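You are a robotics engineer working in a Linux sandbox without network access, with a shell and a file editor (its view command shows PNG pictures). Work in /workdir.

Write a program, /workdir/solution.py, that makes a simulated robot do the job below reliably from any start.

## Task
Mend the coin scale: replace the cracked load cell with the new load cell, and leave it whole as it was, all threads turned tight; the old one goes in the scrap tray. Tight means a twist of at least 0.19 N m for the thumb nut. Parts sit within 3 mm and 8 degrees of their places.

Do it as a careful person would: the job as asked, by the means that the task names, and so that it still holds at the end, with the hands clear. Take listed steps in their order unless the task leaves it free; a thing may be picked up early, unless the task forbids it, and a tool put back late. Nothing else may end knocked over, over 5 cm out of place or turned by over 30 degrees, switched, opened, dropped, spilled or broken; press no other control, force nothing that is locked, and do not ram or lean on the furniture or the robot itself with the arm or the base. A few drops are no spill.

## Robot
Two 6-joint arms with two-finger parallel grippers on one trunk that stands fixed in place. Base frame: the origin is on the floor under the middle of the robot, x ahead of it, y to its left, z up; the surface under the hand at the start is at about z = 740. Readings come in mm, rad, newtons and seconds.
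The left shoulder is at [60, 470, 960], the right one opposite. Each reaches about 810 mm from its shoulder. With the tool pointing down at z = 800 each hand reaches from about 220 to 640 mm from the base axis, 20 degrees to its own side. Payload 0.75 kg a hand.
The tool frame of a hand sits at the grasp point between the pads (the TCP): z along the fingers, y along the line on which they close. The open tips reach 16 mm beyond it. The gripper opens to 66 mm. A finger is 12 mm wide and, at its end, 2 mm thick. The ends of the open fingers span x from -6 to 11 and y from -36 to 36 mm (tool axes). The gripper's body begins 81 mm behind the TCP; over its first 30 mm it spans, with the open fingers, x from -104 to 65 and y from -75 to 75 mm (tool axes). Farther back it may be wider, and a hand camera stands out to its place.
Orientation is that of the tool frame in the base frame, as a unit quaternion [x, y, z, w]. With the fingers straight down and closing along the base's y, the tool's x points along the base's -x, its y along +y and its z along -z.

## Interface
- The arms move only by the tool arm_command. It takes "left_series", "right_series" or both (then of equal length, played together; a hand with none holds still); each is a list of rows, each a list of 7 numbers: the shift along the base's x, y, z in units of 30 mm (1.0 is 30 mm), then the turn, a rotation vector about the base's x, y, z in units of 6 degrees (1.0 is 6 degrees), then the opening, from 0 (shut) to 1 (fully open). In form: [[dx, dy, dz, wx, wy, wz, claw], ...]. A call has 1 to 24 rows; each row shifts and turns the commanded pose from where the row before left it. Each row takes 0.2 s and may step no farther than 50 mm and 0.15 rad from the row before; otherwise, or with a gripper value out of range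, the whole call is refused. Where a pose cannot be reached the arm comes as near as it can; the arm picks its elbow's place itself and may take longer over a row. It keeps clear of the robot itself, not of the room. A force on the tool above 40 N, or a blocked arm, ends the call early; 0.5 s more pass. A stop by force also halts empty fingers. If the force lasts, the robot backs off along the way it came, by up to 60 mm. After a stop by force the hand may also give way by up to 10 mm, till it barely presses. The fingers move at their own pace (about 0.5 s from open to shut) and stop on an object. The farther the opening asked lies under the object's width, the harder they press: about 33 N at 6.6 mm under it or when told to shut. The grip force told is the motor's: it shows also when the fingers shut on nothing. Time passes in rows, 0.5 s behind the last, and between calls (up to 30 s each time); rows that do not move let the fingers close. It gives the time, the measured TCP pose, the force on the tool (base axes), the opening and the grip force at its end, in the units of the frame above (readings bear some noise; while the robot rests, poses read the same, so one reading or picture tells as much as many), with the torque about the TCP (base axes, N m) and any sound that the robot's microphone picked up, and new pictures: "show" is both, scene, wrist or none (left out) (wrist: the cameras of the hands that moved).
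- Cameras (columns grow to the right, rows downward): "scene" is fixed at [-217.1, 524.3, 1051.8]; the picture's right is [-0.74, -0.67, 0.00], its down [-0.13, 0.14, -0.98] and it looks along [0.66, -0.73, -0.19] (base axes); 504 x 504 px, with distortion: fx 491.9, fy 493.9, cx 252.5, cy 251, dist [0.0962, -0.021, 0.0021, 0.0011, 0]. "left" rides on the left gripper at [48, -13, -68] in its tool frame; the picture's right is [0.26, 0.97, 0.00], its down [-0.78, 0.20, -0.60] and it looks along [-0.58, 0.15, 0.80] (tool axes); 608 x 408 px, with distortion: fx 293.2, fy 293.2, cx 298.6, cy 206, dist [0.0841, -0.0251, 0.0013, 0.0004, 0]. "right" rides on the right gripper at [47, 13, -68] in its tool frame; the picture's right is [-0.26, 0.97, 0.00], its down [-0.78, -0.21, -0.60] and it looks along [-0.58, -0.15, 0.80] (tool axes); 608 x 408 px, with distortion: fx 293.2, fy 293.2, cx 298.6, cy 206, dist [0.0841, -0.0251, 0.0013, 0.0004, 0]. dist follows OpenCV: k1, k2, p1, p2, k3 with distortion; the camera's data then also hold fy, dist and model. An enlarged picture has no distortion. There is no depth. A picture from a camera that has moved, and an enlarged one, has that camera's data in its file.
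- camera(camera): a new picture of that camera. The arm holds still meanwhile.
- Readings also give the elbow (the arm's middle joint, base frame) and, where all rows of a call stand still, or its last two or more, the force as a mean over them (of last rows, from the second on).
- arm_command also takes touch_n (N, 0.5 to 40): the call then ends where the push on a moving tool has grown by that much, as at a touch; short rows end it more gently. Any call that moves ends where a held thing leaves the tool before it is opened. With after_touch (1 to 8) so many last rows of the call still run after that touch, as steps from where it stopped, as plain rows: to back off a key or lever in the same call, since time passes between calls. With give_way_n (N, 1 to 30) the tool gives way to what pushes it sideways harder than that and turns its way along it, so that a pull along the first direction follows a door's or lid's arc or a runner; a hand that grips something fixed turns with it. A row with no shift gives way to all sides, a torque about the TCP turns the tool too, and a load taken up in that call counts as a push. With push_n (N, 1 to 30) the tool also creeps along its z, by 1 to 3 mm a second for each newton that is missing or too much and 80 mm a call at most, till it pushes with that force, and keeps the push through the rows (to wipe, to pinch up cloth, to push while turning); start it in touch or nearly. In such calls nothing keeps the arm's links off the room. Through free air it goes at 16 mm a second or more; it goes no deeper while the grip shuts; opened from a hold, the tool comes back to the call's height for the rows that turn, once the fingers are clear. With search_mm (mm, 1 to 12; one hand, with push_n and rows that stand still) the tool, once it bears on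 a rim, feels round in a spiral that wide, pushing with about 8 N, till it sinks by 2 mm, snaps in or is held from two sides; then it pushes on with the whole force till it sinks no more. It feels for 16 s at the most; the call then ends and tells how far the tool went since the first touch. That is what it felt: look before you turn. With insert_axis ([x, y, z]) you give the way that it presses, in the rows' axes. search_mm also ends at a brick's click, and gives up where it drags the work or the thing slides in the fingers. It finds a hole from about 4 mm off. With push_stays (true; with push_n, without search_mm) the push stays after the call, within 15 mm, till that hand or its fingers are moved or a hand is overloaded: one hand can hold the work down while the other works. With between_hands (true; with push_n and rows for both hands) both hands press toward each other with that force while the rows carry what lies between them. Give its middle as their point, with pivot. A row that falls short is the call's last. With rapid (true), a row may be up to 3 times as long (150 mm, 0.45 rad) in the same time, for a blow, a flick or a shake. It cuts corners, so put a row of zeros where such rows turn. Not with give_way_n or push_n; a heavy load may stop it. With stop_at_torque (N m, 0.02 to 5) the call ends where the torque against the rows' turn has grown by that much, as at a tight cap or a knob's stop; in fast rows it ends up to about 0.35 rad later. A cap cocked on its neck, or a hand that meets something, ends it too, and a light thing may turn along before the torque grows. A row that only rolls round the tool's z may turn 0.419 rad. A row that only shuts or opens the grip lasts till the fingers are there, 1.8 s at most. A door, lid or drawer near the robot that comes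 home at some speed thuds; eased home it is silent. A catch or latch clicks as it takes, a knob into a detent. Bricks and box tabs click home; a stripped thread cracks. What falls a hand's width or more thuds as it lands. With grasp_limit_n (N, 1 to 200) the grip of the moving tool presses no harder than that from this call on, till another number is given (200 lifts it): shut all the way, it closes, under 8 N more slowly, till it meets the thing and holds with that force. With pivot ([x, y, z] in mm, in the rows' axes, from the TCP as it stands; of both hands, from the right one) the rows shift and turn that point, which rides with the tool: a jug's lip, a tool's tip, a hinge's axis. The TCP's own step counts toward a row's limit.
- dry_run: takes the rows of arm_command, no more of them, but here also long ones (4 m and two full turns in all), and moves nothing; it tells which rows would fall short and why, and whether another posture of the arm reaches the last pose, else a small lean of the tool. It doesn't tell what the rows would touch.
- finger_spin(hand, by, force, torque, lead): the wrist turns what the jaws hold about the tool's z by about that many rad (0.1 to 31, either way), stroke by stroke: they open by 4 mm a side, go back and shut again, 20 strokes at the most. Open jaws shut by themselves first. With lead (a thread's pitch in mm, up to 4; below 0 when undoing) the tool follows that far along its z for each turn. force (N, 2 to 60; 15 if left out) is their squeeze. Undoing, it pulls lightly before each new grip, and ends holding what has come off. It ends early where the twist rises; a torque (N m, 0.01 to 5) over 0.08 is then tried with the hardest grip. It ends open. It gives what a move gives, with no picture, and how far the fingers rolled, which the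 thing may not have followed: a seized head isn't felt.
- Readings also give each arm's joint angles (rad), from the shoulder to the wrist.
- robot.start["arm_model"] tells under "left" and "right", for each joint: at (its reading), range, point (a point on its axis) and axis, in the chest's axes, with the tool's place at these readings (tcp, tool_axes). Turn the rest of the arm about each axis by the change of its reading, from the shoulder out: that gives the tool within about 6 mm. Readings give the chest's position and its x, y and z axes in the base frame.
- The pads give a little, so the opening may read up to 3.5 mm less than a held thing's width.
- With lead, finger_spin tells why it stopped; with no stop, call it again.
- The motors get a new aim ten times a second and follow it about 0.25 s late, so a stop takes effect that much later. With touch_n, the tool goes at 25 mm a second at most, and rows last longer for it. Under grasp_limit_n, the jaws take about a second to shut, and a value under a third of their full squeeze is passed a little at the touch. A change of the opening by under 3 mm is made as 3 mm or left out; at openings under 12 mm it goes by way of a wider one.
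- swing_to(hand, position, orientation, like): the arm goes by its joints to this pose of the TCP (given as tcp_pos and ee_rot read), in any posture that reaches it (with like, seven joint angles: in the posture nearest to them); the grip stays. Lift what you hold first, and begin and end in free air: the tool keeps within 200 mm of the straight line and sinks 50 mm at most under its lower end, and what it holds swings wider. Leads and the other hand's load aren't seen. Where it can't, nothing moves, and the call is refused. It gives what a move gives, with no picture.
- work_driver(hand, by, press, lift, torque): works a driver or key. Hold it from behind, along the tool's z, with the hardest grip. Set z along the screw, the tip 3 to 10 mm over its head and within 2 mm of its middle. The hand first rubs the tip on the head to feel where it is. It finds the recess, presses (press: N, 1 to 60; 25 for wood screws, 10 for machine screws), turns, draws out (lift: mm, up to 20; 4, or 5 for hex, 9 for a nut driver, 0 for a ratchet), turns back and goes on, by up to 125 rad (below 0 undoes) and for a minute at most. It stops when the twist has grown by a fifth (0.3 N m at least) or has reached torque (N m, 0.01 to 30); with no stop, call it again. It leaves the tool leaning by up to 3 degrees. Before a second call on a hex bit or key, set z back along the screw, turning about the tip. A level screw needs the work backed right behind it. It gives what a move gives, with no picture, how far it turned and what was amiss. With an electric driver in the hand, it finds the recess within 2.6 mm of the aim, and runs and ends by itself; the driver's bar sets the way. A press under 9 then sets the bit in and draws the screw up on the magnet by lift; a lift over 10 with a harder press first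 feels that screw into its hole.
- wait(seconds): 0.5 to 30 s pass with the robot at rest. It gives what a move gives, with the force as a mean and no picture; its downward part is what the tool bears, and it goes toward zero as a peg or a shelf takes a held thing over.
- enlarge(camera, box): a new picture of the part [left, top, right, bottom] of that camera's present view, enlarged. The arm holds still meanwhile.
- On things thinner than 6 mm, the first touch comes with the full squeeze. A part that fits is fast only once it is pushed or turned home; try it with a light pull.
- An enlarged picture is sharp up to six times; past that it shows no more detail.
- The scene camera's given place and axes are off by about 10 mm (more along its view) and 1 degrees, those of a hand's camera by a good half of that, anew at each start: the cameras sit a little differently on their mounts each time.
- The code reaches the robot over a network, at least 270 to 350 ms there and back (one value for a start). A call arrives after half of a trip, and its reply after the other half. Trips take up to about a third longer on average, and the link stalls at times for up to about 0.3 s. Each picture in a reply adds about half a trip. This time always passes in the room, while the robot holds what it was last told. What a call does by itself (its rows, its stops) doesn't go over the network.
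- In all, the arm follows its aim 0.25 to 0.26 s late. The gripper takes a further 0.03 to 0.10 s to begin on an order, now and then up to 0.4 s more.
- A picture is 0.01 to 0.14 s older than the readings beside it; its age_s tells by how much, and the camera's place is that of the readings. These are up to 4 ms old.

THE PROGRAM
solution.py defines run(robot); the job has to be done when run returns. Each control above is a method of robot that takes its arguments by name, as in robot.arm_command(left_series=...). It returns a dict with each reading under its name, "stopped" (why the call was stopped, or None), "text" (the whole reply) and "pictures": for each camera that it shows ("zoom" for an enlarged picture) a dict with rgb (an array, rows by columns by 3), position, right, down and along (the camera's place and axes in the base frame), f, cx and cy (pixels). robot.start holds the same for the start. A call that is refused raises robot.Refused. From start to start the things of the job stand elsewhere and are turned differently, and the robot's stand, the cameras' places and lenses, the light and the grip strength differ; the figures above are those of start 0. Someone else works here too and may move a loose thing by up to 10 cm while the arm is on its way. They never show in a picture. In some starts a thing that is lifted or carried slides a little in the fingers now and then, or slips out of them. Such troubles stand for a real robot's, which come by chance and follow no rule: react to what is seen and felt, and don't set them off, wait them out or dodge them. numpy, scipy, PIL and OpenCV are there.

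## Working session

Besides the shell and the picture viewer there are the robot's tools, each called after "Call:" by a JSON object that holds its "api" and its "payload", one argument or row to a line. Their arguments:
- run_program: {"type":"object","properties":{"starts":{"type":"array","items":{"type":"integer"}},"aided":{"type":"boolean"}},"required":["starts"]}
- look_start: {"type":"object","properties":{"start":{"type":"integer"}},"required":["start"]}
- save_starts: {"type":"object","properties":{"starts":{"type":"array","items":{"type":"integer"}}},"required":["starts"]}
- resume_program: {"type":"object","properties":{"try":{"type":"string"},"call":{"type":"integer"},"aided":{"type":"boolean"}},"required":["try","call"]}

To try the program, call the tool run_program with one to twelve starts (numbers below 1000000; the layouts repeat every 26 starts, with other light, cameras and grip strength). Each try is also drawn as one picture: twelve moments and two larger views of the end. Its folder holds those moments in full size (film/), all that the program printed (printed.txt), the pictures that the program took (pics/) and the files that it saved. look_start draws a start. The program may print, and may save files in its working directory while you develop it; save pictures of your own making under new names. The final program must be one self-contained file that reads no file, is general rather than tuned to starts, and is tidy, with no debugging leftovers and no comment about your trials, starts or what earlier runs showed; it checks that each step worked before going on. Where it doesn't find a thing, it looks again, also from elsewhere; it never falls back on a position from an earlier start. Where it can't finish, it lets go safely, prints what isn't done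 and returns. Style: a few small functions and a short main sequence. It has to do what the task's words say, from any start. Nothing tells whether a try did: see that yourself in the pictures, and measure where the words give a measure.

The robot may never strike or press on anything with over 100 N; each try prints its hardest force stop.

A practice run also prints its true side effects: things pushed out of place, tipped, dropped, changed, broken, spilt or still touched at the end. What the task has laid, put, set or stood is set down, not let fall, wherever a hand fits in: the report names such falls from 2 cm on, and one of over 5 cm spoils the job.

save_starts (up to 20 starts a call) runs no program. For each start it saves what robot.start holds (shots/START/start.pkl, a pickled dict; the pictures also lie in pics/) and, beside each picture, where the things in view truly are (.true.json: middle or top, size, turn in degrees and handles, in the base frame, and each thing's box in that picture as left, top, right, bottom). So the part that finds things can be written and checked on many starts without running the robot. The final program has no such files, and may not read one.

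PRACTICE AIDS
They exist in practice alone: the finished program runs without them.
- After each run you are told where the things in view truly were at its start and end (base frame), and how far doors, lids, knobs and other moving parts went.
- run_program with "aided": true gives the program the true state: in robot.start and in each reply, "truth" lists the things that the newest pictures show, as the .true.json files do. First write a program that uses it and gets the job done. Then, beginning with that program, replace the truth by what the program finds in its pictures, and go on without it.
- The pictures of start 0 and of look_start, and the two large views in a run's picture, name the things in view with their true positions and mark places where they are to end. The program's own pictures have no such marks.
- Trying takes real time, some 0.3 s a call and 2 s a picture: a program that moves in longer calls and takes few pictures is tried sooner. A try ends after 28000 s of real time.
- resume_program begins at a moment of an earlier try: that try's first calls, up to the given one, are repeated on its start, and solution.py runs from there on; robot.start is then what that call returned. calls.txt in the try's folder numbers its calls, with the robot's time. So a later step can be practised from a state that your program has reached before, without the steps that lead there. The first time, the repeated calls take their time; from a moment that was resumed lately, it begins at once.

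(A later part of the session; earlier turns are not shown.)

```bash
cd /workdir && cat src/30_photo.py src/50_bench.py
```

```text
# ---------------------------------------------------------------- finding a known shape in a picture

FAINT, PAD, WIDE = 0.015, 90, (8, 6, 4, 3, 2, 2, 1.4, 1, 1)
# Tests on the logs of green over red, of green over blue, and of the brightness over the board's.
COLOURS = {'board': lambda a, b, c: np.hypot(a - 0.08, b - 0.27) < 0.11,
           'wood': lambda a, b, c: np.hypot(a + 0.27, b - 0.36) < 0.16,
           'green': lambda a, b, c: (a > 0.25) & (b > 0.08),
           'blue': lambda a, b, c: (a > 0.2) & (b < -0.15) & (c > -0.9),
           'brass': lambda a, b, c: (b > 0.45) & (a < -0.05),
           'red': lambda a, b, c: (a < -0.35) & (b < 0.25),
           'grey': lambda a, b, c: np.hypot(a, b) < 0.2,
           'black': lambda a, b, c: c < -0.35}


class Photo:
    """A picture; poses here are in the camera's axes (right, down, along)."""

    def __init__(self, picture):
        self.rgb = np.asarray(picture['rgb'])
        self.size = np.array(self.rgb.shape[1::-1])
        self.focus = np.array([picture['f'], picture.get('fy', picture['f'])])
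        self.middle = np.array([picture['cx'], picture['cy']])
        self.dist = np.array(picture.get('dist', np.zeros(5)), float)
        self.told = np.eye(4)
        self.told[:3] = np.column_stack([picture[k] for k in ('right', 'down', 'along', 'position')])
        self.told[:3, :3] = Rotation.from_matrix(self.told[:3, :3]).as_matrix()
        self.smooth = cv2.GaussianBlur(self.rgb.astype(np.float32), (0, 0), 0.8)
        level = cv2.GaussianBlur(self.smooth, (0, 0), 6) + 30
        gx, gy = (cv2.Sobel(self.smooth, cv2.CV_32F, *d, scale=1 / 8) / level for d in ((1, 0), (0, 1)))
        self.slopes = np.dstack([(gx * gx).mean(2), (gx * gy).mean(2), (gy * gy).mean(2)])
        red, green, blue = np.moveaxis(np.log(self.smooth + 12), 2, 0)
        self.tint, self.maps = np.dstack([green - red, green - blue, green]), {}
        board = np.hypot(green - red - 0.08, green - blue - 0.27) < 0.16
        self.tint -= np.median(self.tint[board], 0) - [0.08, 0.27, 0] if board.sum() > 5000 else [0, 0, 4.9]

    def colour(self, name):
        return COLOURS[name](*np.moveaxis(self.tint, 2, 0))

    def cover(self, blockers):
        """The pixels that these (shape, pose, margin) cover."""
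        mask = np.zeros(self.rgb.shape[:2], np.uint8)
        for points in (carry(T, corners) for shape, T, _ in blockers for corners in shape.corners):
            if points[:, 2].min() > 2:
                cv2.fillConvexPoly(mask, cv2.convexHull(self.project(points).astype(np.int32)), 1)
        return cv2.dilate(mask, np.ones((9, 9), np.uint8)) > 0

    def project(self, points):
        xy = points[:, :2] / points[:, 2:].clip(1)
        r2 = (xy ** 2).sum(1, keepdims=True).clip(None, 2)
        k1, k2, p1, p2 = self.dist[:4]
        xy = xy * (1 + k1 * r2 + k2 * r2 ** 2 + 2 * (xy @ [p2, p1]).clip(-1, 1)[:, None]) + r2 * [p2, p1]
        return xy * self.focus + self.middle

    def rays(self, pixels):
        K = np.array([[self.focus[0], 0, self.middle[0]], [0, self.focus[1], self.middle[1]], [0, 0, 1]])
        xy = cv2.undistortPoints(np.array(pixels, float).reshape(-1, 1, 2), K, self.dist).reshape(-1, 2)
        return np.c_[xy, np.ones(len(xy))]

    def inside(self, pixels, border=3):
        return ((pixels > border) & (pixels < self.size - 1 - border)).all(-1)

    @staticmethod
    def edginess(slopes, nx, ny):
        """The tone's slope across the direction (nx, ny), less that along it."""
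        xx, xy, yy = np.moveaxis(slopes, -1, 0)
        across = (xx * nx * nx + 2 * xy * nx * ny + yy * ny * ny).clip(0)
        return (np.sqrt(across) - 1.5 * np.sqrt((xx + yy - across).clip(0))).clip(0)

    def profile(self, pixels, normals, offsets):
        grid = (pixels[:, None] + normals[:, None] * offsets[:, None]).astype(np.float32)
        slopes = cv2.remap(self.slopes, grid[..., 0], grid[..., 1], cv2.INTER_CUBIC)
        return self.edginess(slopes, normals[:, :1], normals[:, 1:])

    def edge_maps(self, blur):
        """How near each pixel is to an edge, for twelve directions of the edge."""
        if blur not in self.maps:
            maps = []
            for a in np.arange(12) * np.pi / 12:
                e = self.edginess(self.slopes, np.cos(a), np.sin(a)).astype(np.float32) ** 2
                e = cv2.dilate(e / (e + FAINT ** 2), np.ones((3, 3)))
                maps.append(cv2.GaussianBlur(e, (0, 0), blur) - 0.6 * cv2.GaussianBlur(e, (0, 0), 3 * blur + 2))
            self.maps[blur] = np.pad(np.array(maps), ((0, 0), (PAD, PAD), (PAD, PAD)))
        return self.maps[blur]

    def outline(self, shape, T, blockers=()):
        """The shape's visible edge points, with their pixels, normals and weights."""
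        index = shape.seen_from(inv(T)[:3, 3])
        points = carry(T, shape.points[index])
        pixels = self.project(points)
        keep = self.inside(pixels)
        keep[keep] = ~hidden(points[keep], blockers)
        index, pixels = index[keep], pixels[keep]
        along = 10 * (self.project(carry(T, shape.points[index] + 0.1 * shape.steps[index])) - pixels)
        length = norm(along, axis=1) + 1e-9
        return shape.points[index], pixels, along[:, ::-1] * [1, -1] / length[:, None], (length / 4).clip(None, 1.5)


def scan(photo, shape, T, blockers, reach, blur=2):
    """Slide the shape's outline over the picture; gives the best score and that shift in pixels."""
    _, pixels, normals, weights = photo.outline(shape, T, blockers)
    if len(pixels) < 12:
        return 0, np.zeros(2)
    maps, reach = photo.edge_maps(blur), int(min(reach, PAD - 2)) // 2 * 2
    bins = np.round(np.arctan2(normals[:, 1], normals[:, 0]) * 12 / np.pi).astype(int) % 12
    total = np.zeros((reach + 1, reach + 1), np.float32)
    for (u, v), b, w in zip(np.round(pixels).astype(int) + PAD, bins, weights.astype(np.float32)):
        total += w * maps[b, v - reach:v + reach + 1:2, u - reach:u + reach + 1:2]
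    v, u = np.unravel_index(total.argmax(), total.shape)
    return total.max() / (weights.sum() + 10), np.array([u, v]) * 2.0 - reach


def edge_pull(photo, T, outline, width):
    """Normal equations that draw the outline onto the edges within about width pixels of it."""
    points, pixels, normals, weights = outline
    offsets = np.arange(-np.ceil(2.5 * width + 1), np.ceil(2.5 * width + 1) + 0.1, 0.5)
    e = photo.profile(pixels, normals, offsets)
    before, here, after = e[:, :-2], e[:, 1:-1], e[:, 2:]
    where = offsets[1:-1] + 0.25 * (after - before) / (2 * here - before - after).clip(1e-6)
    likely = ((here > before) & (here >= after)) * here ** 2 / (here ** 2 + FAINT ** 2)
    likely = likely * np.sqrt(here / (here + 4 * FAINT)) * np.exp(-0.5 * (where / width).clip(-9, 9) ** 2)
    total = likely.sum(1)
    miss = (likely * where.clip(-99, 99)).sum(1) / (total + 1e-9)
    w = weights * total / (total + 0.1) / width ** 2
    moves = [T @ pose(d[:3], d[3:]) for d in 0.01 * np.eye(6)]
    J = np.column_stack([((photo.project(carry(M, points)) - pixels) * normals).sum(1) * 100 for M in moves])
    support = (weights * (total / (total + 0.1))).sum()
    return J.T @ (J * w[:, None]), J.T @ (w * miss), support / (weights.sum() + 5)


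def settle(views, T, guess, spread, widths=(4, 3, 2, 2, 1.4, 1.4, 1, 1, 0.8, 0.8)):
    """Fit one pose to views (photo, shape, blockers, to the camera's axes), held near guess by spread (own axes).

    Gives the pose, the share of the outline that found an edge, and the pose's covariance."""
    prior = np.diag(1 / np.square(spread, dtype=float))
    outlines = None
    for k, width in enumerate(widths):
        if k % 3 == 0:
            outlines = [photo.outline(shape, V @ T, blockers) for photo, shape, blockers, V in views]
        H, g, shares = prior.copy(), prior @ six(inv(T) @ guess), [0]
        for (photo, _, _, V), (points, _, normals, weights) in zip(views, outlines):
            if len(points) > 5:
                outline = points, photo.project(carry(V @ T, points)), normals, weights
                h, pull, share = edge_pull(photo, V @ T, outline, width)
                H, g, shares = H + h, g + pull, shares + [share]
        step = np.linalg.solve(H, g)
        T = T @ pose(step[:3], step[3:])
    return T, sum(shares) / len(views), inv(H)


def find(photo, shape, guess, blockers, spread, reach=0):
    """Fit a shape near its guessed pose, also after sliding it by up to reach pixels."""
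    starts = [guess]
    if reach > 4:
        depth = carry(guess, shape.points)[:, 2].mean()
        starts.append(pose(np.r_[scan(photo, shape, guess, blockers, reach)[1] * depth / photo.focus, 0]) @ guess)
    return max((settle([(photo, shape, blockers, SAME)], T, guess, spread) for T in starts), key=lambda fit: fit[1])


def blobs(mask, near, count=6):
    """The middles of the mask's patches, large ones in parts, from the pixel near outward."""
    mask = cv2.morphologyEx(mask.astype(np.uint8), cv2.MORPH_OPEN, np.ones((3, 3), np.uint8))
    pixels, middles = np.argwhere(mask)[:, ::-1], []
    while len(pixels) and len(middles) < count:
        patch = norm(pixels - pixels[norm(pixels - near, axis=1).argmin()], axis=1) < 70
        middles += [pixels[patch].mean(0)] * int(patch.sum() > 30)
        pixels = pixels[~patch]
    return middles


def hidden(points, blockers):
    """Which points, in the camera's axes, lie behind one of the blockers (shape, pose, margin)."""
    behind = points[:, 2] < 20
    for shape, T, margin in blockers:
        behind |= shape.hides(inv(T)[:3, 3], carry(inv(T), points), margin)
    return behind


def hunt(photo, view, shape, anchor, pixels, blockers, spread, rests=(SAME,)):
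    """Fits of a shape whose point anchor shows near one of the pixels, in one of its rests and with any yaw.

    The first of the blockers are the fingers; on the others it may lie."""
    camera, tries, heights = inv(view), [], np.arange(64, -1, -4)
    for pixel, rest in product(pixels, rests):
        ray, point, scores = photo.rays([pixel])[0], carry(rest, anchor), []
        slope = camera[2, :3] @ ray
        if slope > -0.3:
            continue
        floor = (heights * hidden(np.outer((heights - camera[2, 3]) / slope, ray), blockers[1:])).max()
        depth = (floor + point[2] - camera[2, 3]) / slope
        for yaw in range(0, 360, 9):
            T = view @ at(*carry(camera, depth * ray), yaw) @ pose(-point) @ rest
            score, shift = scan(photo, shape, T, blockers[:1], 26, 3)
            scores.append((score, pose(np.r_[shift * depth / photo.focus, 0]) @ T))
        tries += sorted(scores, key=lambda t: -t[0])[:3]
    best = [T for _, T in sorted(tries, key=lambda t: -t[0])[:5 + len(rests)]]
    return sorted((settle([(photo, shape, blockers, SAME)], T, T, spread, WIDE) for T in best), key=lambda fit: -fit[1])
# ---------------------------------------------------------------- what lies on the bench

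# How far a fit may stray from what is expected (mm, degrees): in the tool's axes for a held thing, else level.
HELD, SLID = (2.5, 0.4, 2.5, 0.6, 2, 0.6), (10, 0.5, 10, 1, 15, 1)
ON_STUD, SEATED = (0.4, 0.4, 4, 0.5, 0.5, 0.1), (0.8, 0.8, 1.5, 0.7, 0.5, 1.2)
# The turns after which a thing rests on the board.
UPRIGHT, TOPPLED, ON_END = [(0, 0, 0)], [(0, 180, 0), (0, 90, 0), (0, -90, 0)], [(90, 0, 0), (-90, 0, 0)]
HALF_TURN = [(0, 0, 0), (0, 0, 180)]


class Thing:
    """A loose thing, long along its y; its pose is in the scale's axes, or in the tool's while an arm holds it.

    Its mark has its colour, and it looks the same after the turns in twins. It is gripped at one of its
    holds (cost, yaw, y) with the fingertips at the height low, and slides by depth onto its seat,
    which lies at mount on the thing under it, or on the scale."""

    def __init__(self, name, shape, size, colour, mark, twins, holds=(), low=0, depth=0, mount=SAME, under=None):
        self.name, self.shape, self.size, self.colour, self.mark = name, shape, np.array(size), colour, mark
        self.holds, self.low, self.depth, self.mount, self.under = holds, low, depth, mount, under
        self.pose, self.seated, self.lost, self.width, self.holder = self.seat, True, False, size[0], None
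        self.middle = at(z=size[2] / 2)
        self.twins = [self.middle @ pose(turn=turn) @ inv(self.middle) for turn in twins]

    @property
    def seat(self):
        return (self.under.pose if self.under.seated else self.under.seat) @ self.mount if self.under else self.mount

    @property
    def sits(self):
        return (np.abs(gap(self.seat, self.pose)) < [3, 3, 2.8, 6, 6, 6]).all()

    def snug(self):
        """Put its pose right for a thing on its seat, which leaves it play only sideways and in yaw."""
        off = six(inv(self.seat) @ self.pose)
        self.pose, self.seated = self.seat @ at(off[0], yaw=off[5]), True

    def lose(self, why):
        self.pose = self.holder.now @ self.pose if self.holder else self.pose
        self.holder, self.seated, self.lost = None, False, True
        raise Trouble(f'the {self.name} {why}')

    def across(self, grip):
        return self.size[np.abs(grip[:3, 1]).argmax()]

    def resting(self, turns):
        """Its poses on the board after these turns."""
        return [at(z=np.abs(T[2, :3]) @ self.size / 2) @ T @ inv(self.middle) for T in (pose(turn=t) for t in turns)]

    def face(self, direction):
        """The normal of its face that is nearest to a direction, both in its own axes."""
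        normal = direction * (np.abs(direction) == np.abs(direction).max())
        normal = direction * [1, 1, 0] if self.shape is NUT and not normal[2] else normal
        return normal / norm(normal)

    def slant(self, axis):
        """The turn, in the outer axes, that would set one of its faces square to that axis."""
        turn = np.cross(self.pose[:3, :3] @ self.face(self.pose[axis, :3]), SAME[axis, :3])
        return np.degrees(turn) / np.sinc(norm(turn) / np.pi)

    def squared(self):
        """Its pose in the hand, put right so that it lies flat against both pads."""
        T = self.pose @ self.middle
        return nudged(T, np.r_[0, -T[1, 3], 0, self.slant(1)]) @ inv(self.middle)

    def looks_right(self, photo, T, blockers):
        """Whether its mark has its colour in the picture, as far as it shows and has no glare."""
        facing = ~self.shape.hides(inv(T)[:3, 3], self.mark)
        points = carry(T, self.mark[facing] if facing.sum() > 4 else self.mark)
        pixels = photo.project(points)
        u, v = pixels[photo.inside(pixels) & ~hidden(points, blockers)].round().astype(int).T
        return len(u) < 4 or (photo.colour(self.colour)[v, u] | (photo.rgb[v, u, 1] > 235)).mean() > 0.35


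def sideways(*spots):
    """The holds across a thing at these (cost, y), with the camera on either side."""
    return [(cost + 0.4 * (yaw > 0), yaw, y) for (cost, y), yaw in product(spots, (-90, 90))]


def upright(x, y, z, yaw=0, lean=0):
    """A tool pose whose camera looks along yaw, with the fingers leaning that way."""
    return at(x, y, z, yaw) @ pose(turn=(0, -lean, 0)) @ DOWN


class Bench:
    CELLS = np.stack(np.meshgrid(np.arange(-188, 100, 4.0), np.arange(-368, 370, 4.0), [0], indexing='ij'), -1)[:, :, 0]

    def __init__(self, robot):
        self.arms = [Arm(robot, 'left'), Arm(robot, 'right')]
        self.free = np.zeros(self.CELLS.shape[:2], bool)
        cell = LABELS, UPRIGHT, sideways((0, 22), (0.7, 8), (3, -22), (3, 40)), 5, 10, ON_PINS
        self.old = Thing('cracked load cell', CELL, (22, 130, 22), 'red', *cell)
        self.new = Thing('new load cell', CELL, (22, 130, 22), 'green', *cell)
        self.plate = Thing('clamp plate', PLATE, (28, 78, 9), 'blue', ring(0, 0, 9, 10, 12, 8),
                           HALF_TURN + [(180, 0, 0), (0, 180, 0)], sideways((0, 0), (2, -24), (2, 24)), 2.5, 18, at(0, STUD_Y, 50, 90))
        self.nuts = [Thing('thumb nut', NUT, (26, 26, 12.3), 'brass', circle(0, 0, 12.4, 9), UPRIGHT,
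                           [(0, a, 0) for a in range(0, 360, 30)], 2.8, 3, at(x, STUD_Y, 58.8)) for x in (-STUD_X, STUD_X)]
        self.carrier = Thing('scoop carrier', CARRIER, (30, 60, 18.6), 'black', ring(0, 0, 19, 10, 24, 9), HALF_TURN,
                             sideways((0, 0), (2, -18), (2, 18)), 5, 11, ON_CELL, self.new)
        self.scoop = Thing('coin scoop', SCOOP, (56, 103, 27.2), 'grey', ring(0, 0, 24, 14, 30, 12), HALF_TURN,
                           [(0, 90, -20), (0, -90, 20)] + sideways((2, 0)), 13, 8, ON_CARRIER, self.carrier)
        self.tray = Thing('scrap tray', TRAY, (100, 190, 30), 'red', ring(0, 0, 28, 36, 80, 30), HALF_TURN)
        self.things = [self.old, self.new, self.plate, *self.nuts, self.carrier, self.scoop, self.tray]
        for thing, y in ((self.new, 200), (self.tray, -200)):
            thing.pose, thing.seated, thing.lost = at(y=y), False, True

    def cells(self, points):
        return ((points[:, :2] - self.CELLS[0, 0, :2]) / 4).round().astype(np.int32)

    def lying(self, but=()):
        return [t for t in self.things if not t.lost and not t.holder and t not in but]

    def obstacles(self, but=()):
        return [(BASE, SAME)] + [(t.shape, t.pose) for t in self.lying(but)]

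    def load(self, arm):
        return [t for t in self.things if t.holder is arm]

    def blockers(self, arm, but=(), base=True):
        """What may hide things from this arm's camera, the fingers first."""
        view = arm.view
        return ([(fingers(round(arm.width)), arm.mount, 1.0)] + [(BASE, view, -1)] * base
                + [(t.shape, arm.mount @ t.pose, 1.5) for t in self.load(arm) if t not in but]
                + [(t.shape, view @ t.pose, 0.3) for t in self.lying(but)])

    def scale(self):
        return joined([(BASE, SAME)] + [(t.shape, t.pose) for t in self.things if t.seated])

    def sight_scale(self, arm, photo, start=None):
        """Correct the arm's errors by the scale as the picture shows it."""
        lever, H = np.eye(6), arm.sensitivity()
        lever[:3, 3:] = -np.radians(skew(arm.now[:3, 3]))
        doubt = np.sqrt(np.diag(inv(lever) @ H @ arm.doubt @ H.T @ inv(lever).T))
        T, share, cover = find(photo, self.scale(), arm.view if start is None else start,
                               self.blockers(arm, [t for t in self.things if t.seated], False),
                               3 * doubt + [2, 2, 2, 0.5, 0.5, 0.5], 8 + 6 * norm(doubt[:3]))
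        noise = 9 * lever @ cover @ lever.T + np.diag(np.square([0.1, 0.1, 0.1, 0.05, 0.05, 0.05]))
        return share > 0.5 and arm.learn(inv(T) @ arm.mount, noise)

    def jolt(self, by):
        """Allow for the board having been pushed by about that much."""
        for arm in self.arms:
            arm.doubt[[6, 7, 11], [6, 7, 11]] += np.square([by, by, by / 4])

    def chart(self, arm, photo):
        """Note which of the board's cells the picture shows bare."""
        points = carry(arm.view, self.CELLS.reshape(-1, 3))
        pixels = photo.project(points)
        index = np.flatnonzero(photo.inside(pixels) & (points[:, 2] > 0.4 * norm(points, axis=1)) & (points[:, 2] < 400))
        u, v = pixels[index].round().astype(int).T
        shown = ~photo.cover(self.blockers(arm))[v, u]
        self.free.flat[index[shown]] = photo.colour('board')[v, u][shown]

    def look(self, arm):
        photo = arm.photo()
        self.sight_scale(arm, photo)
        self.chart(arm, photo)
        return photo

    def spot(self, arm, photo, thing, guess, spread, reach=0):
        """Fit a thing near its guessed pose; tells whether it is there."""
        view, frame = (arm.mount, SAME) if thing.holder else (arm.view, levelled(guess @ thing.middle))
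        own, blockers = inv(frame) @ guess, self.blockers(arm, [thing])
        T, share, _ = find(photo, joined([(thing.shape, own)]), view @ frame, blockers, spread, reach)
        if share < 0.5 or not thing.looks_right(photo, T @ own, blockers):
            return False
        thing.pose = inv(view) @ T @ own
        return True

    def spot_lying(self, arm, photo, thing):
        """Fit a thing where it was last known to lie, level unless it leans; one that is not there is lost."""
        frame = levelled(thing.pose @ thing.middle)
        slant = thing.slant(2) @ frame[:3, :3]
        leans = np.abs(slant) > 2.5
        guess = frame @ pose(turn=slant * ~leans) @ inv(frame) @ thing.pose
        if not self.spot(arm, photo, thing, guess, np.r_[8, 8, 2, 0.6 + 2.4 * leans[:2], 8], 30):
            thing.lose('is not where it was')

    def sight(self, arm):
        """A new picture, with what it takes to search it later."""
        return self.look(arm), self.blockers(arm), arm.view


def evidence(thing, P, sight):
    """How much a picture speaks for a thing being at the pose P: edges found count for it, missing ones against."""
    photo, blockers, view = sight
    T, share, _ = settle([(photo, thing.shape, blockers, SAME)], view @ P, view @ P, [0.7] * 6, (3, 2, 1.4, 1, 1))
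    length = photo.outline(thing.shape, T, blockers)[3].sum() / photo.outline(thing.shape, T)[3].sum().clip(1)
    return (min(share, 1 if thing.looks_right(photo, T, blockers) else 0.3) - 0.45) * length


def discover(thing, sights, turns):
    """Search the pictures for a lost thing, resting after one of the turns; tells whether they agree on a pose."""
    views, poses = [(photo, thing.shape, blockers, view) for photo, blockers, view in sights], []
    rests = thing.resting(turns)
    for photo, blockers, view in sights:
        others = [b for b in blockers if b[0] is not BASE and (b[0] is not TRAY or thing.colour == 'red')]
        pixels = blobs(photo.colour(thing.colour) & ~photo.cover(others), photo.project(carry(view @ thing.pose, [(0, 0, 0)])))
        spread = (20, 20, 5, 3, 1, 15) if len(rests) == 1 else [12] * 6
        fits = hunt(photo, view, thing.shape, thing.mark.mean(0), pixels, blockers, spread, rests)
        poses += [inv(view) @ T for T, share, _ in fits if share > 0.5 and thing.looks_right(photo, T, blockers)][:8]
    poses = [settle(views, P, P, spread, WIDE[1:-2])[0] for P in poses]
    merits = [sum(evidence(thing, P, sight) for sight in sights) for P in poses]
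    if max(merits, default=0) < 0.2:
        return False
    P = poses[np.argmax(merits)]
    if thing.shape is NUT:
        P = P @ at(yaw=np.degrees(np.arctan2(-P[2, 0], P[2, 1])))
    thing.pose = min((P @ twin for twin in thing.twins), key=lambda T: tilt_of(T) + norm(gap(thing.pose, T)[3:]) / 4)
    return True


# ---------------------------------------------------------------- getting to know the bench

def rest(arm):
    """Take the hand up and out of the other one's way."""
    goal = arm.base @ upright(270, 450 * arm.side, 970, -30 * arm.side)
    if norm(gap(arm.now, goal)[:3]) > 60:
        arm.move(raised(arm.now, max(0, 130 - arm.now[2, 3])), goal, pace=40)


def calibrate_camera(arm):
    """Find the camera's true place on the hand from the fingers in its pictures."""
    views = []
    for width in (15, 40, 66):
        arm.open(width)
        photo = arm.photo()
        views.append((photo, fingers(arm.width, 8), (), SAME))
    told, fits = inv(photo.told) @ arm.forward(arm.q)[0], []
    for depth in range(-24, 25, 6):
        T = at(z=depth) @ told
        shift = scan(*views[-1][:2], T, (), 60, 3)[1]
        T = pose(np.r_[shift * (97 + depth) / photo.focus, 0]) @ T
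        fits.append(settle(views, T, told, (6, 6, 6, 0.5, 0.5, 0.5), WIDE))
    T, share, _ = max(fits, key=lambda fit: fit[1])
    if share > 0.5:
        arm.mount = T
    return share > 0.5


def find_scale(bench, arm):
    """Look for the scale by its blue plate, and move the arm's axes to it."""
    photo = arm.photo()
    blockers = [(fingers(66), arm.mount, 1.0)]
    pixels = blobs(photo.colour('blue') & ~photo.cover(blockers), photo.middle, 10)
    for T, share, _ in hunt(photo, arm.view, bench.scale(), np.array([0, STUD_Y, 57]), pixels, blockers,
                            (30, 30, 30, 6, 6, 10))[:1]:
        if share > 0.6:
            found = inv(arm.view) @ T
            arm.base = inv(at(*found[:2, 3], 0, yaw_of(found))) @ arm.base
            return bench.sight_scale(arm, photo, T)
    return False


def get_bearings(bench, arm):
    calibrated = False
    for x, y, yaw in ((370, 120, -40), (390, 20, 0), (370, 200, -10), (400, 40, -70), (300, 100, -20)):
        arm.move(arm.base @ upright(x, y * arm.side, 970, yaw * arm.side, 5))
        calibrated = calibrated or calibrate_camera(arm)
        if calibrated and find_scale(bench, arm):
            return
    raise Trouble(f'the {arm.name} camera did not find the scale')


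def viewpoints(arm):
    """Poses from which this arm's camera sees its side of the board."""
    poses = [upright(x, y * arm.side, z, yaw * arm.side, lean) for x, y, z, yaw, lean in (
        (-120, 20, 190, 0, -10), (-60, 90, 150, -60, 10), (10, 200, 180, -100, -10), (-30, 230, 220, -30, -10),
        (-140, 220, 230, 0, -10))]
    return [T for T in poses if arm.strain(T) < np.inf]


def survey(bench):
    """Let each arm learn its errors, chart the board, and look out for the new cell and the tray."""
    for arm in bench.arms:
        arm.base = at(z=-749)
        rest(arm)
    for arm in bench.arms[::-1]:
        get_bearings(bench, arm)
        sights = []
        for T in viewpoints(arm):
            arm.move(T)
            sights.append(bench.sight(arm))
        rest(arm)
        for thing in (bench.new, bench.tray):
            thing.lost = thing.lost and not discover(thing, sights, UPRIGHT)
```

```bash
cd /workdir && cat src/40_arm.py
```

```text
# ---------------------------------------------------------------- an arm

# The joints are base, shoulder, elbow, forearm, wrist and tool; they turn about the z or y of the link before.
JOINTS, AXES, KINK = [0, 1, 3, 4, 5, 6], (2, 1, 1, 2, 1, 2), np.array([0, 1, -1, 0, 0, 0]) * np.arctan(0.2)
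# By how much the soft joints yield to weight and to friction (rad; DROOP and DRAG for each mm of lever).
DROOP, DRAG = np.array([0, 5.3, 2.4, 0, 0, 0]) / 1e5, np.array([0, 2.5, 0.9, 0, 0, 0]) / 1e5
PLAY = np.array([5.2, 0, 3.4, 1.2, 0.3, 4.5]) / 1000
# How unsure the commanded pose (mm, degrees), the joints' further sag (rad) and their friction are at first,
# how much the joints scatter at the end of a move, and how far a stop upsets their aims (rad).
SLACK = np.r_[2, 2, 4, 0.4, 0.4, 0.6, np.array([1.5, 3, 3, 1.5, 1.5, 1.5]) / 1000, np.full(6, 0.35)]
SCATTER, UPSET = np.array([[0.8, 1, 1, 2, 2.5, 3], [3, 7, 7, 3, 5, 15]]) / 1000
# How far the true pose may be from that by the motors: for good, and till the arm has moved on.
LASTING = np.r_[0.03, 0.015, 0.015, 0.05, 0.05, 0.05, 30, 30, 10, 0.4, 0.4, 5, 1.2, 1.2, 1.2, 0.4, 0.4, 0.4]
PASSING = np.r_[1, 1, 1, 0.25, 0.25, 0.25]
# A fine move aims the fingertips and their yaw, with the shoulder and the wrist's joints alone.
FINE = np.array([[1, 0, 0, 0, -0.35, 0], [0, 1, 0, 0.35, 0, 0], [0, 0, 1, 0, 0, 0], [0, 0, 0, 0, 0, 1]])
NIMBLE = [1, 3, 4, 5]


class Trouble(Exception):
    """A step did not work."""


def skew(v):
    return np.array([[0, -v[2], v[1]], [v[2], 0, -v[0]], [-v[1], v[0], 0]])


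def kalman(doubt, H, noise, miss):
    """The correction that a measurement asks for, the doubt that remains, and how surprising it was."""
    spread = inv(H @ doubt @ H.T + noise)
    gain = doubt @ H.T @ spread
    doubt = doubt - gain @ H @ doubt
    return gain @ miss, (doubt + doubt.T) / 2, miss @ spread @ miss


class Linkage:
    """An arm's geometry by its motors, in the base's axes."""

    def __init__(self, start, name):
        model, self.side = start['arm_model'][name], 1 if name == 'left' else -1
        self.shoulder = pose(start['chest position']) @ pose(model['point'][1])
        self.upper, self.fore, self.hand = norm(np.diff([*np.array(model['point'])[[1, 3, 5]], model['tcp']], axis=0), axis=1)
        self.limits = np.array(model['range'])[JOINTS] + KINK[:, None]

    def angles(self, reading):
        return np.array(reading)[JOINTS] * np.where(np.array(AXES) == 2, -self.side, 1) + KINK

    def forward(self, q):
        """The tool's pose, and how it changes with each joint."""
        T, frames = self.shoulder, []
        for axis, angle, length in zip(AXES, np.degrees(q), (0, self.upper, self.fore, 0, 0, self.hand)):
            frames.append((T[:3, axis], T[:3, 3]))
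            T = T @ pose(turn=SAME[axis, :3] * angle) @ pose((0, 0, length))
        axes, pivots = np.moveaxis(frames, 1, 0)
        return T, np.vstack([np.cross(axes, T[:3, 3] - pivots).T, np.degrees(axes).T])

    def inverse(self, T):
        """The joint angles for a pose of the tool, or for the nearest that does not stretch the arm straight."""
        x, y, z = carry(T, (0, 0, -self.hand)) - self.shoulder[:3, 3]
        a, b = self.upper, self.fore
        bend = np.arccos(np.clip((x * x + y * y + z * z - a * a - b * b) / (2 * a * b), -0.85, 0.95))
        yaw, pitch = np.arctan2(y, x), np.arctan2(np.hypot(x, y), z) - np.arctan2(b * np.sin(bend), a + b * np.cos(bend))
        M = (at(yaw=np.degrees(yaw)) @ pose(turn=(0, np.degrees(pitch + bend), 0))).T @ T
        return np.array([yaw, pitch, bend, np.arctan2(M[1, 2], M[0, 2]), np.arccos(M[2, 2]), np.arctan2(M[2, 1], -M[2, 0])])


class Arm(Linkage):
    """An arm that learns its errors from pictures; its poses are the tool's, in the scale's axes.

    The errors are the joints' offsets, those of the base and the tool, and a rest that fades with travel.
    From where its joints come to rest it also learns what it has to ask of them."""

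    def __init__(self, robot, name):
        super().__init__(robot.start, name)
        self.robot, self.name, self.opening, self.mount = robot, name, 66, None
        self.base, self.errors, self.doubt = np.eye(4), np.zeros(24), np.diag(np.r_[LASTING, PASSING] ** 2)
        self.sag, self.rub, self.lag, self.slack = np.zeros(6), np.ones(6), np.zeros(6), np.diag(SLACK ** 2)
        self.q = self.angles(robot.start[name + '_joint angles'])
        self.read(robot.start)
        self.aim = self.aim_for(self.q)

    def placed(self, q, errors=None):
        offsets, base, tool, rest = (self.errors if errors is None else errors).reshape(4, 6)
        return nudged(pose(base[:3], base[3:]) @ self.base @ self.forward(q + offsets)[0] @ pose(tool[:3], tool[3:]), rest)

    def solve(self, goal):
        offsets, base, tool, rest = self.errors.reshape(4, 6)
        goal = inv(pose(base[:3], base[3:]) @ self.base) @ nudged(goal, -rest) @ inv(pose(tool[:3], tool[3:]))
        return (self.inverse(goal) - offsets + np.pi) % (2 * np.pi) - np.pi

    def solve_fine(self, goal):
        q, turned = np.r_[self.q[:3], self.solve(goal)[3:]], np.kron(np.eye(2), self.base[:3, :3])
        for _ in range(3):
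            q[NIMBLE] += np.linalg.solve((FINE @ turned @ self.forward(q)[1])[:, NIMBLE], FINE @ gap(self.placed(q), goal))
        return q

    def strain(self, goal):
        """How near to the end of its reach the arm is at this pose: 0 is easy, inf is beyond it."""
        q = self.solve(goal)
        if q[2] < 0.33 or q[2] > 2.5 or q[4] < 0.55 or np.minimum(q - self.limits[:, 0], self.limits[:, 1] - q).min() < 0.12:
            return np.inf
        return max(0, 0.8 - q[2]) ** 2 * 20

    @property
    def now(self):
        return self.placed(self.q)

    @property
    def view(self):
        """Takes the scale's axes to the camera's."""
        return self.mount @ inv(self.now)

    def read(self, reply):
        told = pose(reply[self.name + '_tcp_pos'], Rotation.from_quat(reply[self.name + '_ee_rot']).as_rotvec(True))
        q = self.angles(reply[self.name + '_joint angles'])
        T, J = self.forward(q)
        q = q + kalman(np.eye(6) * 0.0006 ** 2, J, np.diag(np.repeat([0.15, 0.055], 3) ** 2), gap(T, told))[0]
        fade = np.r_[np.ones(18), np.full(6, np.exp(-0.02 - norm(q - self.q) / 0.4))]
        self.errors = self.errors * fade
        self.doubt = self.doubt * np.outer(fade, fade) + np.diag(
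            np.r_[LASTING * 0.003, PASSING] ** 2 * (1 - fade[-1] ** 2))
        self.slack += np.diag(np.r_[SLACK[:6] ** 2 / 300, SLACK[6:12] ** 2 * norm((q - self.q)[:3]) / 20, np.zeros(6)])
        self.q, self.reply, self.width = q, reply, reply[self.name + '_gripper_width']

    def sensitivity(self):
        steps = np.diag(np.r_[LASTING, PASSING] / 100)
        return np.column_stack([gap(self.now, self.placed(self.q, self.errors + s)) / s.sum() for s in steps])

    def learn(self, seen, noise):
        """Take in a sighting of the tool's pose, with its covariance; one that is far off is refused."""
        step, doubt, surprise = kalman(self.doubt, self.sensitivity(), noise, gap(self.now, seen))
        if surprise > 50:
            self.doubt[18:, 18:] += np.diag(4 * PASSING ** 2)
            return False
        self.errors, self.doubt = self.errors + step, doubt
        return True

    def photo(self):
        return Photo(self.robot.camera(camera=self.name)['pictures'][self.name])

    def friction(self, q):
        return self.lag * (PLAY + DRAG * np.abs(self.forward(q)[1][2]))

    def aim_for(self, q):
        """The pose to ask for so that the soft joints come to rest at q."""
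        return self.forward(q + DROOP * self.forward(q)[1][2] + self.sag + self.rub * self.friction(q))[0]

    def swayed(self):
        """How the joints give way to a change of the commanded pose: a shift, and a turn about the tool's axes."""
        T, J = self.forward(self.q)
        return inv(J) @ np.block([[np.eye(3), np.zeros((3, 3))], [np.zeros((3, 3)), T[:3, :3]]])

    def adapt(self, goal):
        """Learn from how the joints that have moved missed the angles they were sent to."""
        sway = self.swayed()
        noise = np.diag(np.where(np.abs(self.lag) > 0.5, SCATTER, 0.05) ** 2) + 0.5 * sway[:, :3] @ sway[:, :3].T
        step, self.slack, _ = kalman(self.slack, np.c_[sway, -np.eye(6), -np.diag(self.friction(goal))], noise, self.q - goal)
        self.aim = pose(step[:3]) @ self.aim @ pose(turn=step[3:6])
        self.sag, self.rub = self.sag + step[6:12], (self.rub + step[12:]).clip(0.3, 2.5)

    def halt(self):
        """A stop sets the commanded pose anew, to about where it bears the arm's weight."""
        upset = inv(self.swayed()) * UPSET
        self.aim, self.lag = self.forward(self.q + 0.85 * DROOP * self.forward(self.q)[1][2])[0], np.zeros(6)
        self.slack[:6, :6] += upset @ upset.T

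    def rows_to(self, q):
        aim = self.aim_for(q)
        step, self.aim = gap(self.aim, aim), aim
        count = int(max(norm(step[:3]) / 48, norm(step[3:]) / 25)) + 1
        return [[*(step[:3] / 30 / count), *(step[3:] / 6 / count), self.opening / 66]] * count

    def follow(self, path, free=True, opening=None, **options):
        """Open or shut the fingers, then run through these joint angles; gives the reason for a stop.

        Each joint is led by its friction; one that is to stand still is eased to where friction holds it best."""
        path, rows = np.unwrap([self.q, *path], axis=0).clip(*(self.limits + [0.04, -0.04]).T), []
        self.lag = self.lag * ((np.ptp(path, axis=0) > 0.001) & (opening is None))
        if opening is not None:
            rows += self.rows_to(self.q)
            self.opening = min(opening, 66)
            rows += self.rows_to(self.q)
        for step, q in zip(np.diff(path, axis=0), path[1:]):
            self.lag = np.clip(self.lag + step / 0.002, -1, 1)
            rows += self.rows_to(q)
        for part in np.array_split(np.array(rows), (len(rows) + 23) // 24):
            rapid = {'rapid': True} if norm(part[:, 3:6], axis=1).max() > 1.4 else {}
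            self.read(self.robot.arm_command(**{self.name + '_series': part.tolist()}, **rapid, **options))
            if self.reply['stopped']:
                self.halt()
                return self.reply['stopped']
        if free and not self.pressing:
            self.adapt(path[-1])
        return None

    @property
    def pressing(self):
        return self.reply[self.name + '_contact_force'][2] > 5

    def line(self, start, goal, pace=30):
        """Poses along a straight line, with a soft start and end; the hand turns as the joints would have it."""
        first, last = self.solve(start), self.solve(goal)
        turns = np.abs(last - first) @ [1, 0, 0, 1, 1, 0.4]
        count, poses = int(1.4 * max(norm(gap(start, goal)[:3]) / pace, turns / 0.12)) + 1, []
        for t in (1 - np.cos(np.arange(1, count + 1) / count * np.pi)) / 2:
            poses.append(self.placed(first + t * (last - first)))
            poses[-1][:3, 3] = start[:3, 3] + t * (goal[:3, 3] - start[:3, 3])
        return poses

    def move(self, *goals, pace=30, **options):
        way = [T for a, b in zip((self.now,) + goals, goals) for T in self.line(a, b, pace)]
        return self.follow([self.solve(T) for T in way], **options)

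    def press(self, goals):
        """Make a fine step to each of these poses, which the held thing may be kept from."""
        return self.follow([self.solve_fine(goal) for goal in goals], free=False)

    def run_up(self, goal):
        """A pose a little above the goal and nearer the shoulder: on the way from there all joints move."""
        inward = (self.base @ self.shoulder)[:2, 3] - goal[:2, 3]
        return at(*(2.5 * inward / norm(inward)), 7) @ goal

    def trim(self, goal, within, height):
        """Creep up on a pose in free air, sideways and in height; tells whether it was there already."""
        for count in range(4):
            miss = FINE @ gap(self.now, goal)
            if abs(miss[2]) < height and norm(miss * [1, 1, 0, 0.8]) < within:
                return count == 0
            if abs(miss[2]) < height and norm(gap(self.now, goal)[3:5]) < 1.5:
                self.follow([self.solve_fine(raised(goal, -miss[2]))])
            else:
                self.move(self.run_up(goal), goal, pace=6)
        if norm(gap(self.now, goal)[:3]) > 5:
            raise Trouble(f'the {self.name} hand cannot get to its place')
        return False

    def open(self, width):
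        self.follow([], free=False, opening=width)
```

```bash
cd /workdir && cat src/60_skills.py
```

```text
# ---------------------------------------------------------------- planning a grip and a way

LEANS, STEEP = (0, 8, -8, 16, -16, 24, -24, 30, -30), (35, -35, 40, -40, 45, -45, 50, -50, 55, -55)


def clashes(bench, arm, T, width, but=(), tight=False):
    """Whether the hand at this pose would touch the table, a thing, the robot's stand or what stands behind."""
    for part, margin in ((fingers(min(width, 66)), 1.5 - 2.5 * tight), (PALM, 6 - 3 * tight)):
        points = carry(T, part.points)
        x, _, z = carry(inv(arm.base), points).T
        if over_ground(points).min() < 5 * min(margin, 0) or BEHIND.holds(points, -45 * tight) or any((x < 200) & (z < 850)):
            return True
        for shape, P in bench.obstacles(but):
            if overlap(points, carry(P, shape.points), 25) and (
                    shape.holds(carry(inv(P), points), margin) or part.holds(carry(inv(T) @ P, shape.points), margin)):
                return True
    return False


def leeway(bench, arm, thing, grip, place):
    """By how much the fingers can open round the thing at that place; 0 where they do not fit."""
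    for spare in (14, 7):
        if not clashes(bench, arm, place @ grip, thing.across(grip) + spare, [thing], spare < 14):
            return spare
    return 0


def grip_on(thing, yaw, y, lean, rest=SAME):
    """The tool's pose in the thing's axes, when that lies in one of its rests."""
    T, spot = upright(0, 0, 0, yaw, lean), carry(rest @ thing.middle, (0, y, 0))
    low = thing.low if tilt_of(rest) < 45 else max(1.5, spot[2] - 6)
    return inv(rest) @ at(*(spot - carry(T, (0, 0, 12)))[:2], low - carry(T, FINGER[:2])[:, 2].min()) @ T


def grips_on(thing, start, leans):
    """The (cost, grip) that suit a thing as it lies at start."""
    rest = max(thing.resting(UPRIGHT + TOPPLED + ON_END), key=lambda T: T[2, :3] @ start[2, :3])
    for lean, (cost, yaw, y), turn in product(leans, thing.holds, (0, 90) if abs(rest[2, 1]) > 0.5 else (0,)):
        grip = grip_on(thing, yaw + turn, y, lean, rest)
        if thing.face(grip[:3, 1]) @ grip[:3, 1] > 0.99:
            T = start @ grip
            yield cost + (180 - tilt_of(T)) / 10 + 5 * abs(T[2, 1]), grip


def grip_cost(bench, arm, thing, grip, place):
    """What it costs to hold the thing at a place, and above it; inf where the arm cannot."""
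    T = place @ grip
    if T[2, 2] > -0.55 or abs(T[2, 1]) > 0.6:
        return np.inf
    strain = arm.strain(raised(T, min(45, max(20, 88 - place[2, 3]))))
    return strain + {14: 0, 7: 5, 0: np.inf}[leeway(bench, arm, thing, grip, place)] if strain < np.inf else np.inf


def best_place(bench, arm, thing, grip, places, limit=np.inf):
    """The cheapest (cost, pose) of the places, given alike, for this grip; its cost has to stay under limit."""
    best = np.inf, None
    for extra, place in sorted(places, key=lambda p: p[0]):
        if extra >= min(limit, best[0]):
            break
        best = min(best, (extra + grip_cost(bench, arm, thing, grip, place), place), key=lambda p: p[0])
    return best


def plan(bench, thing, start, places, leans=LEANS):
    """The best (cost, arm, grip, place) to take a thing from start to one of the places."""
    best, least = (np.inf, None, None, None), min((cost for cost, _ in places), default=np.inf)
    for (cost, grip), arm in product(grips_on(thing, start, leans), bench.arms):
        if cost + least < best[0]:
            cost += grip_cost(bench, arm, thing, grip, start)
        if cost + least < best[0]:
            extra, place = best_place(bench, arm, thing, grip, places, best[0] - cost)
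            best = min(best, (cost + extra, arm, grip, place), key=lambda p: p[0])
    return best


def free_places(bench, thing, yaws, turns=UPRIGHT):
    """The poses on the board, after these turns, that leave room for the thing and the fingers."""
    free, places = bench.free.astype(np.uint8), []
    for shape, P in bench.obstacles([thing]):
        cv2.fillConvexPoly(free, cv2.convexHull(bench.cells(carry(P, shape.points))[:, ::-1].copy()), 0)
    for T in (at(yaw=yaw) @ rest for yaw, rest in product(yaws, thing.resting(turns))):
        half = np.abs(carry(T, thing.shape.points)[:, :2]).max(0)
        size = 2 * ((half + np.where(half < 29, 20, 10)) // 4).astype(int) + 1
        room = cv2.erode(free, np.ones(size, np.uint8), borderType=cv2.BORDER_CONSTANT, borderValue=0) > 0
        places += [at(*point) @ T for point in bench.CELLS[::2, ::2][room[::2, ::2]]]
    return places


def off_middle(bench, place):
    """How far a place is from the stretch before the scale where the hands pass things on; 1 at its rim."""
    x, y, _ = place[:3, 3] - (-135, bench.arms[0].base[1, 3], 0)
    return max(abs(x) / 70, abs(y) / 160)


def parking(bench, thing, yaws, turns=UPRIGHT):
    """Free places with their cost: best close by, and out of the way."""
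    return [(norm(place[:2, 3]) / 200 + 4 * (off_middle(bench, place) < 1), place)
            for place in free_places(bench, thing, yaws, turns)]


def halfway(bench, thing, turns):
    """A few free places in the stretch where the hands pass things on."""
    return [place for yaw, turn in product(range(0, 360, 30), turns) for place in sorted(
        free_places(bench, thing, [yaw], [turn]), key=lambda T: off_middle(bench, T))[:160:20 * len(turns)]]


def route(bench, thing, places):
    """A plan for the whole way, else for a part after which another grip goes on; and whether it is whole.

    A toppled thing is stood on its end, and from there laid down upright."""
    cost, *whole = plan(bench, thing, thing.pose, places)
    if cost < 7:
        return *whole, True
    for turns, leans in ((UPRIGHT, LEANS), (ON_END, STEEP), (ON_END, LEANS), (TOPPLED, STEEP)):
        places = [(plan(bench, thing, place, places, leans)[0], place) for place in halfway(bench, thing, turns)]
        detour, *part = plan(bench, thing, thing.pose, places, LEANS + STEEP)
        if min(cost, detour) < np.inf:
            return (*whole, True) if cost < detour + 2 else (*part, False)
    raise Trouble(f'neither hand can move the {thing.name}')


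def hand_points(bench, arm):
    """Points on the hand and its load, in the tool's axes."""
    hand = fingers(round(max(arm.width, arm.opening)))
    return np.vstack([hand.points, *hand.corners, PALM.points] + [carry(t.pose, t.shape.points) for t in bench.load(arm)])


def check_grip(arm, thing):
    if abs(arm.width - thing.width + 0.6) > 2.5:
        thing.lose('is not in the fingers')


def check_move(bench, arm, stop):
    """A move has to run to its end, with the load still in the hand."""
    for thing in bench.load(arm):
        check_grip(arm, thing)
    if stop:
        raise Trouble(f'the {arm.name} hand was stopped on its way')


def go(bench, arm, *goals, **options):
    check_move(bench, arm, arm.move(*goals, **options))


def arch(bench, arm, way):
    """The poses of a way, raised so that the hand and its load pass over all that lies along it."""
    boxes = np.array([(c.min(0), c.max(0)) for shape, P in bench.obstacles() for c in (carry(P, c) for c in shape.corners)])
    hand, least, heights = hand_points(bench, arm), 18 if bench.load(arm) else 38, []
    for T in way:
        points = carry(T, hand)
        over = ((points[:, None, :2] > boxes[:, 0, :2] - 20) & (points[:, None, :2] < boxes[:, 1, :2] + 20)).all(2)
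        heights.append(T[2, 3] + max(0, ((over * boxes[:, 1, 2]).max(1).clip(least) + 12 - points[:, 2]).max()))
    heights = np.minimum(np.maximum.accumulate(heights), np.maximum.accumulate(heights[::-1])[::-1])
    apart = np.abs(np.subtract.outer(*[np.arange(len(way))] * 2))
    return [raised(T, z - T[2, 3]) for T, z in zip(way, (heights - 15 * (apart - 1).clip(0)).max(1))]


def travel(bench, arm, goal):
    """Go up, across and down to a pose; slowly and low with a load."""
    for other in bench.arms:
        if other is not arm:
            rest(other)
    start, pace = arm.now, 22 if bench.load(arm) else 30
    if norm(gap(start, goal)[:2]) < 15 and norm(gap(start, goal)[3:]) < 10:
        return go(bench, arm, goal)
    way = arch(bench, arm, [start] + arm.line(start, goal, pace))
    way = arm.line(start, way[0], pace) + way[1:-1] + arm.line(way[-1], goal, pace)
    check_move(bench, arm, arm.follow([arm.solve(T) for T in way]))


# ---------------------------------------------------------------- taking and setting down

def above(thing, T, clearance):
    """The tool's pose T, drawn up along the pads till the fingertips are that far above the thing."""
    up, P = UP - T[2, 1] * T[:3, 1], thing.pose @ thing.middle
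    rise = P[2, 3] + np.abs(P[2, :3]) @ thing.size / 2 + clearance - carry(T, FINGER[:2])[:, 2].min()
    return pose(up * rise / up[2]) @ T


def reach_for(bench, arm, thing, grip, spot):
    """Bring the open fingers round a thing, which spot finds anew in each picture."""
    thing.width = thing.across(grip)
    arm.opening = min(66, thing.width + max(7, leeway(bench, arm, thing, grip, thing.pose)))
    travel(bench, arm, above(thing, thing.pose @ grip, 16))
    for clearance in (5, None):
        spot(bench.look(arm))
        goal = above(thing, thing.pose @ grip, clearance) if clearance else thing.pose @ grip
        go(bench, arm, arm.run_up(goal), goal, pace=12)
        arm.trim(goal, 2 if clearance else 1.5, 3 if clearance else 1.8)


def check_hold(bench, arm, thing):
    """See how the thing sits in the fingers now; gives the picture."""
    check_grip(arm, thing)
    photo = bench.look(arm)
    if not bench.spot(arm, photo, thing, thing.squared(), HELD, 12):
        bench.spot(arm, photo, thing, thing.squared(), SLID, 50)
    return photo


def lift(bench, arm, thing):
    """Draw the gripped thing straight up, off whatever it sits on."""
    check_grip(arm, thing)
    thing.pose, thing.holder, thing.seated = inv(arm.now) @ thing.pose, arm, False
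    thing.pose = thing.squared()
    go(bench, arm, raised(arm.now, thing.depth + 12), pace=6, free=False)
    check_hold(bench, arm, thing)


def take(bench, arm, thing, grip):
    reach_for(bench, arm, thing, grip, lambda photo: thing.seated or bench.spot_lying(arm, photo, thing))
    arm.open(0)
    lift(bench, arm, thing)


def release(bench, arm, thing):
    """Let go and back off; gives a picture from there."""
    check_grip(arm, thing)
    spare = np.clip(leeway(bench, arm, thing, inv(thing.pose), arm.now @ thing.pose), 7, 12)
    thing.pose, thing.holder = arm.now @ thing.pose, None
    arm.move(above(thing, arm.now, 14), pace=15, opening=thing.width + spare)
    return bench.look(arm)


def hover(bench, arm, thing, place, height):
    travel(bench, arm, raised(place, height) @ inv(thing.pose))
    return check_hold(bench, arm, thing)


def lower(bench, arm, thing, place):
    goal = raised(place, -3) @ inv(thing.pose)
    arm.move(arm.run_up(raised(goal, 5)), goal, pace=10, free=False)
    bench.spot_lying(arm, release(bench, arm, thing), thing)


def set_down(bench, arm, thing, place):
    hover(bench, arm, thing, place, 30)
    if bench.free[tuple(bench.cells(carry(place, thing.shape.points)).T)].mean() < 0.8:
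        raise Trouble(f'the place for the {thing.name} is taken')
    lower(bench, arm, thing, place)


def park(bench, arm, thing, yaws=(0, 180, 90, -90)):
    """Set a held thing down on a free place, upright where the grip allows."""
    for turns in (UPRIGHT, ON_END, TOPPLED):
        place = best_place(bench, arm, thing, inv(thing.pose), parking(bench, thing, yaws, turns))[1]
        if place is not None:
            return set_down(bench, arm, thing, place)
    raise Trouble(f'there is no room for the {thing.name}')


def lay_in_tray(bench, arm, thing, place):
    within = inv(levelled(bench.tray.pose)) @ place
    bench.spot_lying(arm, hover(bench, arm, thing, place, 42), bench.tray)
    place = levelled(bench.tray.pose) @ within
    go(bench, arm, raised(place, 42) @ inv(thing.pose))
    lower(bench, arm, thing, place)


def bring(bench, thing, places, put=set_down):
    """Take a thing to the best of the places, in several goes where one grip does not do."""
    for _ in range(5):
        arm, grip, place, whole = route(bench, thing, places)
        take(bench, arm, thing, grip)
        if whole:
            return put(bench, arm, thing, place)
        set_down(bench, arm, thing, place)
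    raise Trouble(f'the {thing.name} did not get to its place')


# ---------------------------------------------------------------- looking for a lost thing

def look_round(bench, x, y, height, count):
    """Pictures of a spot on the board from several sides, by the arm that gets round it best."""
    poses = [at(x, y, 0, yaw) @ upright(-0.4 * height, 0, height, 0, -10) for yaw in range(0, 360, 30)]
    arm, poses = max(((arm, [T for T in poses if arm.strain(T) < 3 and not clashes(bench, arm, T, 66)])
                      for arm in bench.arms), key=lambda choice: len(choice[1]))
    sights = []
    for T in poses[::max(1, -(-len(poses) // count))]:
        arm.opening = 66
        travel(bench, arm, T)
        sights.append(bench.sight(arm))
    return sights


def search(bench, thing):
    """Look for a lost thing round the place where it was, then all over the board, and again from close by."""
    turns = UPRIGHT if thing is bench.tray else UPRIGHT + TOPPLED + ON_END
    for x, y in [thing.pose[:2, 3], *product((-130, 0), (0, 140, -140, 280, -280))]:
        sights = look_round(bench, x, y, 150, 3)
        if discover(thing, sights, turns):
            x, y, z = carry(thing.pose, thing.middle[:3, 3])
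            if discover(thing, look_round(bench, x, y, max(z + 75, thing.size[1]), 3) or sights, turns):
                thing.lost = False
                return
    raise Trouble(f'the {thing.name} is nowhere to be seen')


# ---------------------------------------------------------------- fitting a thing on its pins, studs or peg

def height_over(bench, arm, thing, seat):
    check_hold(bench, arm, thing)
    return gap(seat, arm.now @ thing.pose)[2]


def align(bench, arm, thing, seat):
    """Bring a held thing just above the start of its way down onto its seat."""
    goal = raised(seat, thing.depth + 4) @ inv(thing.pose)
    go(bench, arm, arm.run_up(goal), goal, pace=6)
    for _ in range(4):
        check_hold(bench, arm, thing)
        if arm.trim(raised(seat, thing.depth + 4) @ inv(thing.pose), 0.7, 2.2):
            return


def engage(bench, arm, thing, seat):
    """Press the thing lightly on, and rub it round where it does not drop in; tells whether it has."""
    start = arm.now
    down = height_over(bench, arm, thing, seat) - thing.depth + 5
    arm.press(raised(start, -down * t) for t in (0.3, 0.6, 0.8, 1))
    for radius in (2, 4):
        if height_over(bench, arm, thing, seat) < thing.depth - 1.7:
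            return True
        spiral = [at(r * np.cos(a), r * np.sin(a), -down) @ start
                  for r, a in zip(np.r_[np.linspace(radius / 2, radius, 15), 0], np.arange(16) * 0.85)]
        arm.press(spiral)
    return height_over(bench, arm, thing, seat) < thing.depth - 1.7


def push_home(bench, arm, thing, seat):
    """Slide the thing the rest of its way down; tells whether it got there."""
    for _ in range(2):
        arm.move(raised(arm.now, -gap(seat, arm.now @ thing.pose)[2] - 3), pace=4, free=False)
        if height_over(bench, arm, thing, seat) < 2:
            return True
    return False


def insert(bench, arm, thing, seat):
    for _ in range(4):
        align(bench, arm, thing, seat)
        if engage(bench, arm, thing, seat) and (thing.shape is NUT or push_home(bench, arm, thing, seat)):
            return
        bench.jolt(0.5)
        go(bench, arm, raised(arm.now, thing.depth + 12 - gap(seat, arm.now @ thing.pose)[2]), pace=6, free=False)
        check_hold(bench, arm, thing)
    raise Trouble(f'the {thing.name} did not go onto its seat')


def seat_on(bench, arm, thing, seat):
    """Fit a held thing on its seat, after a last look at the thing that bears it."""
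    photo, under = hover(bench, arm, thing, seat, thing.depth + 14), thing.under
    if under and bench.spot(arm, photo, under, under.pose, SEATED):
        under.snug()
    insert(bench, arm, thing, thing.seat)
    if not bench.spot(arm, release(bench, arm, thing), thing, thing.seat, SEATED) or not thing.sits:
        thing.lose('does not sit right')
```

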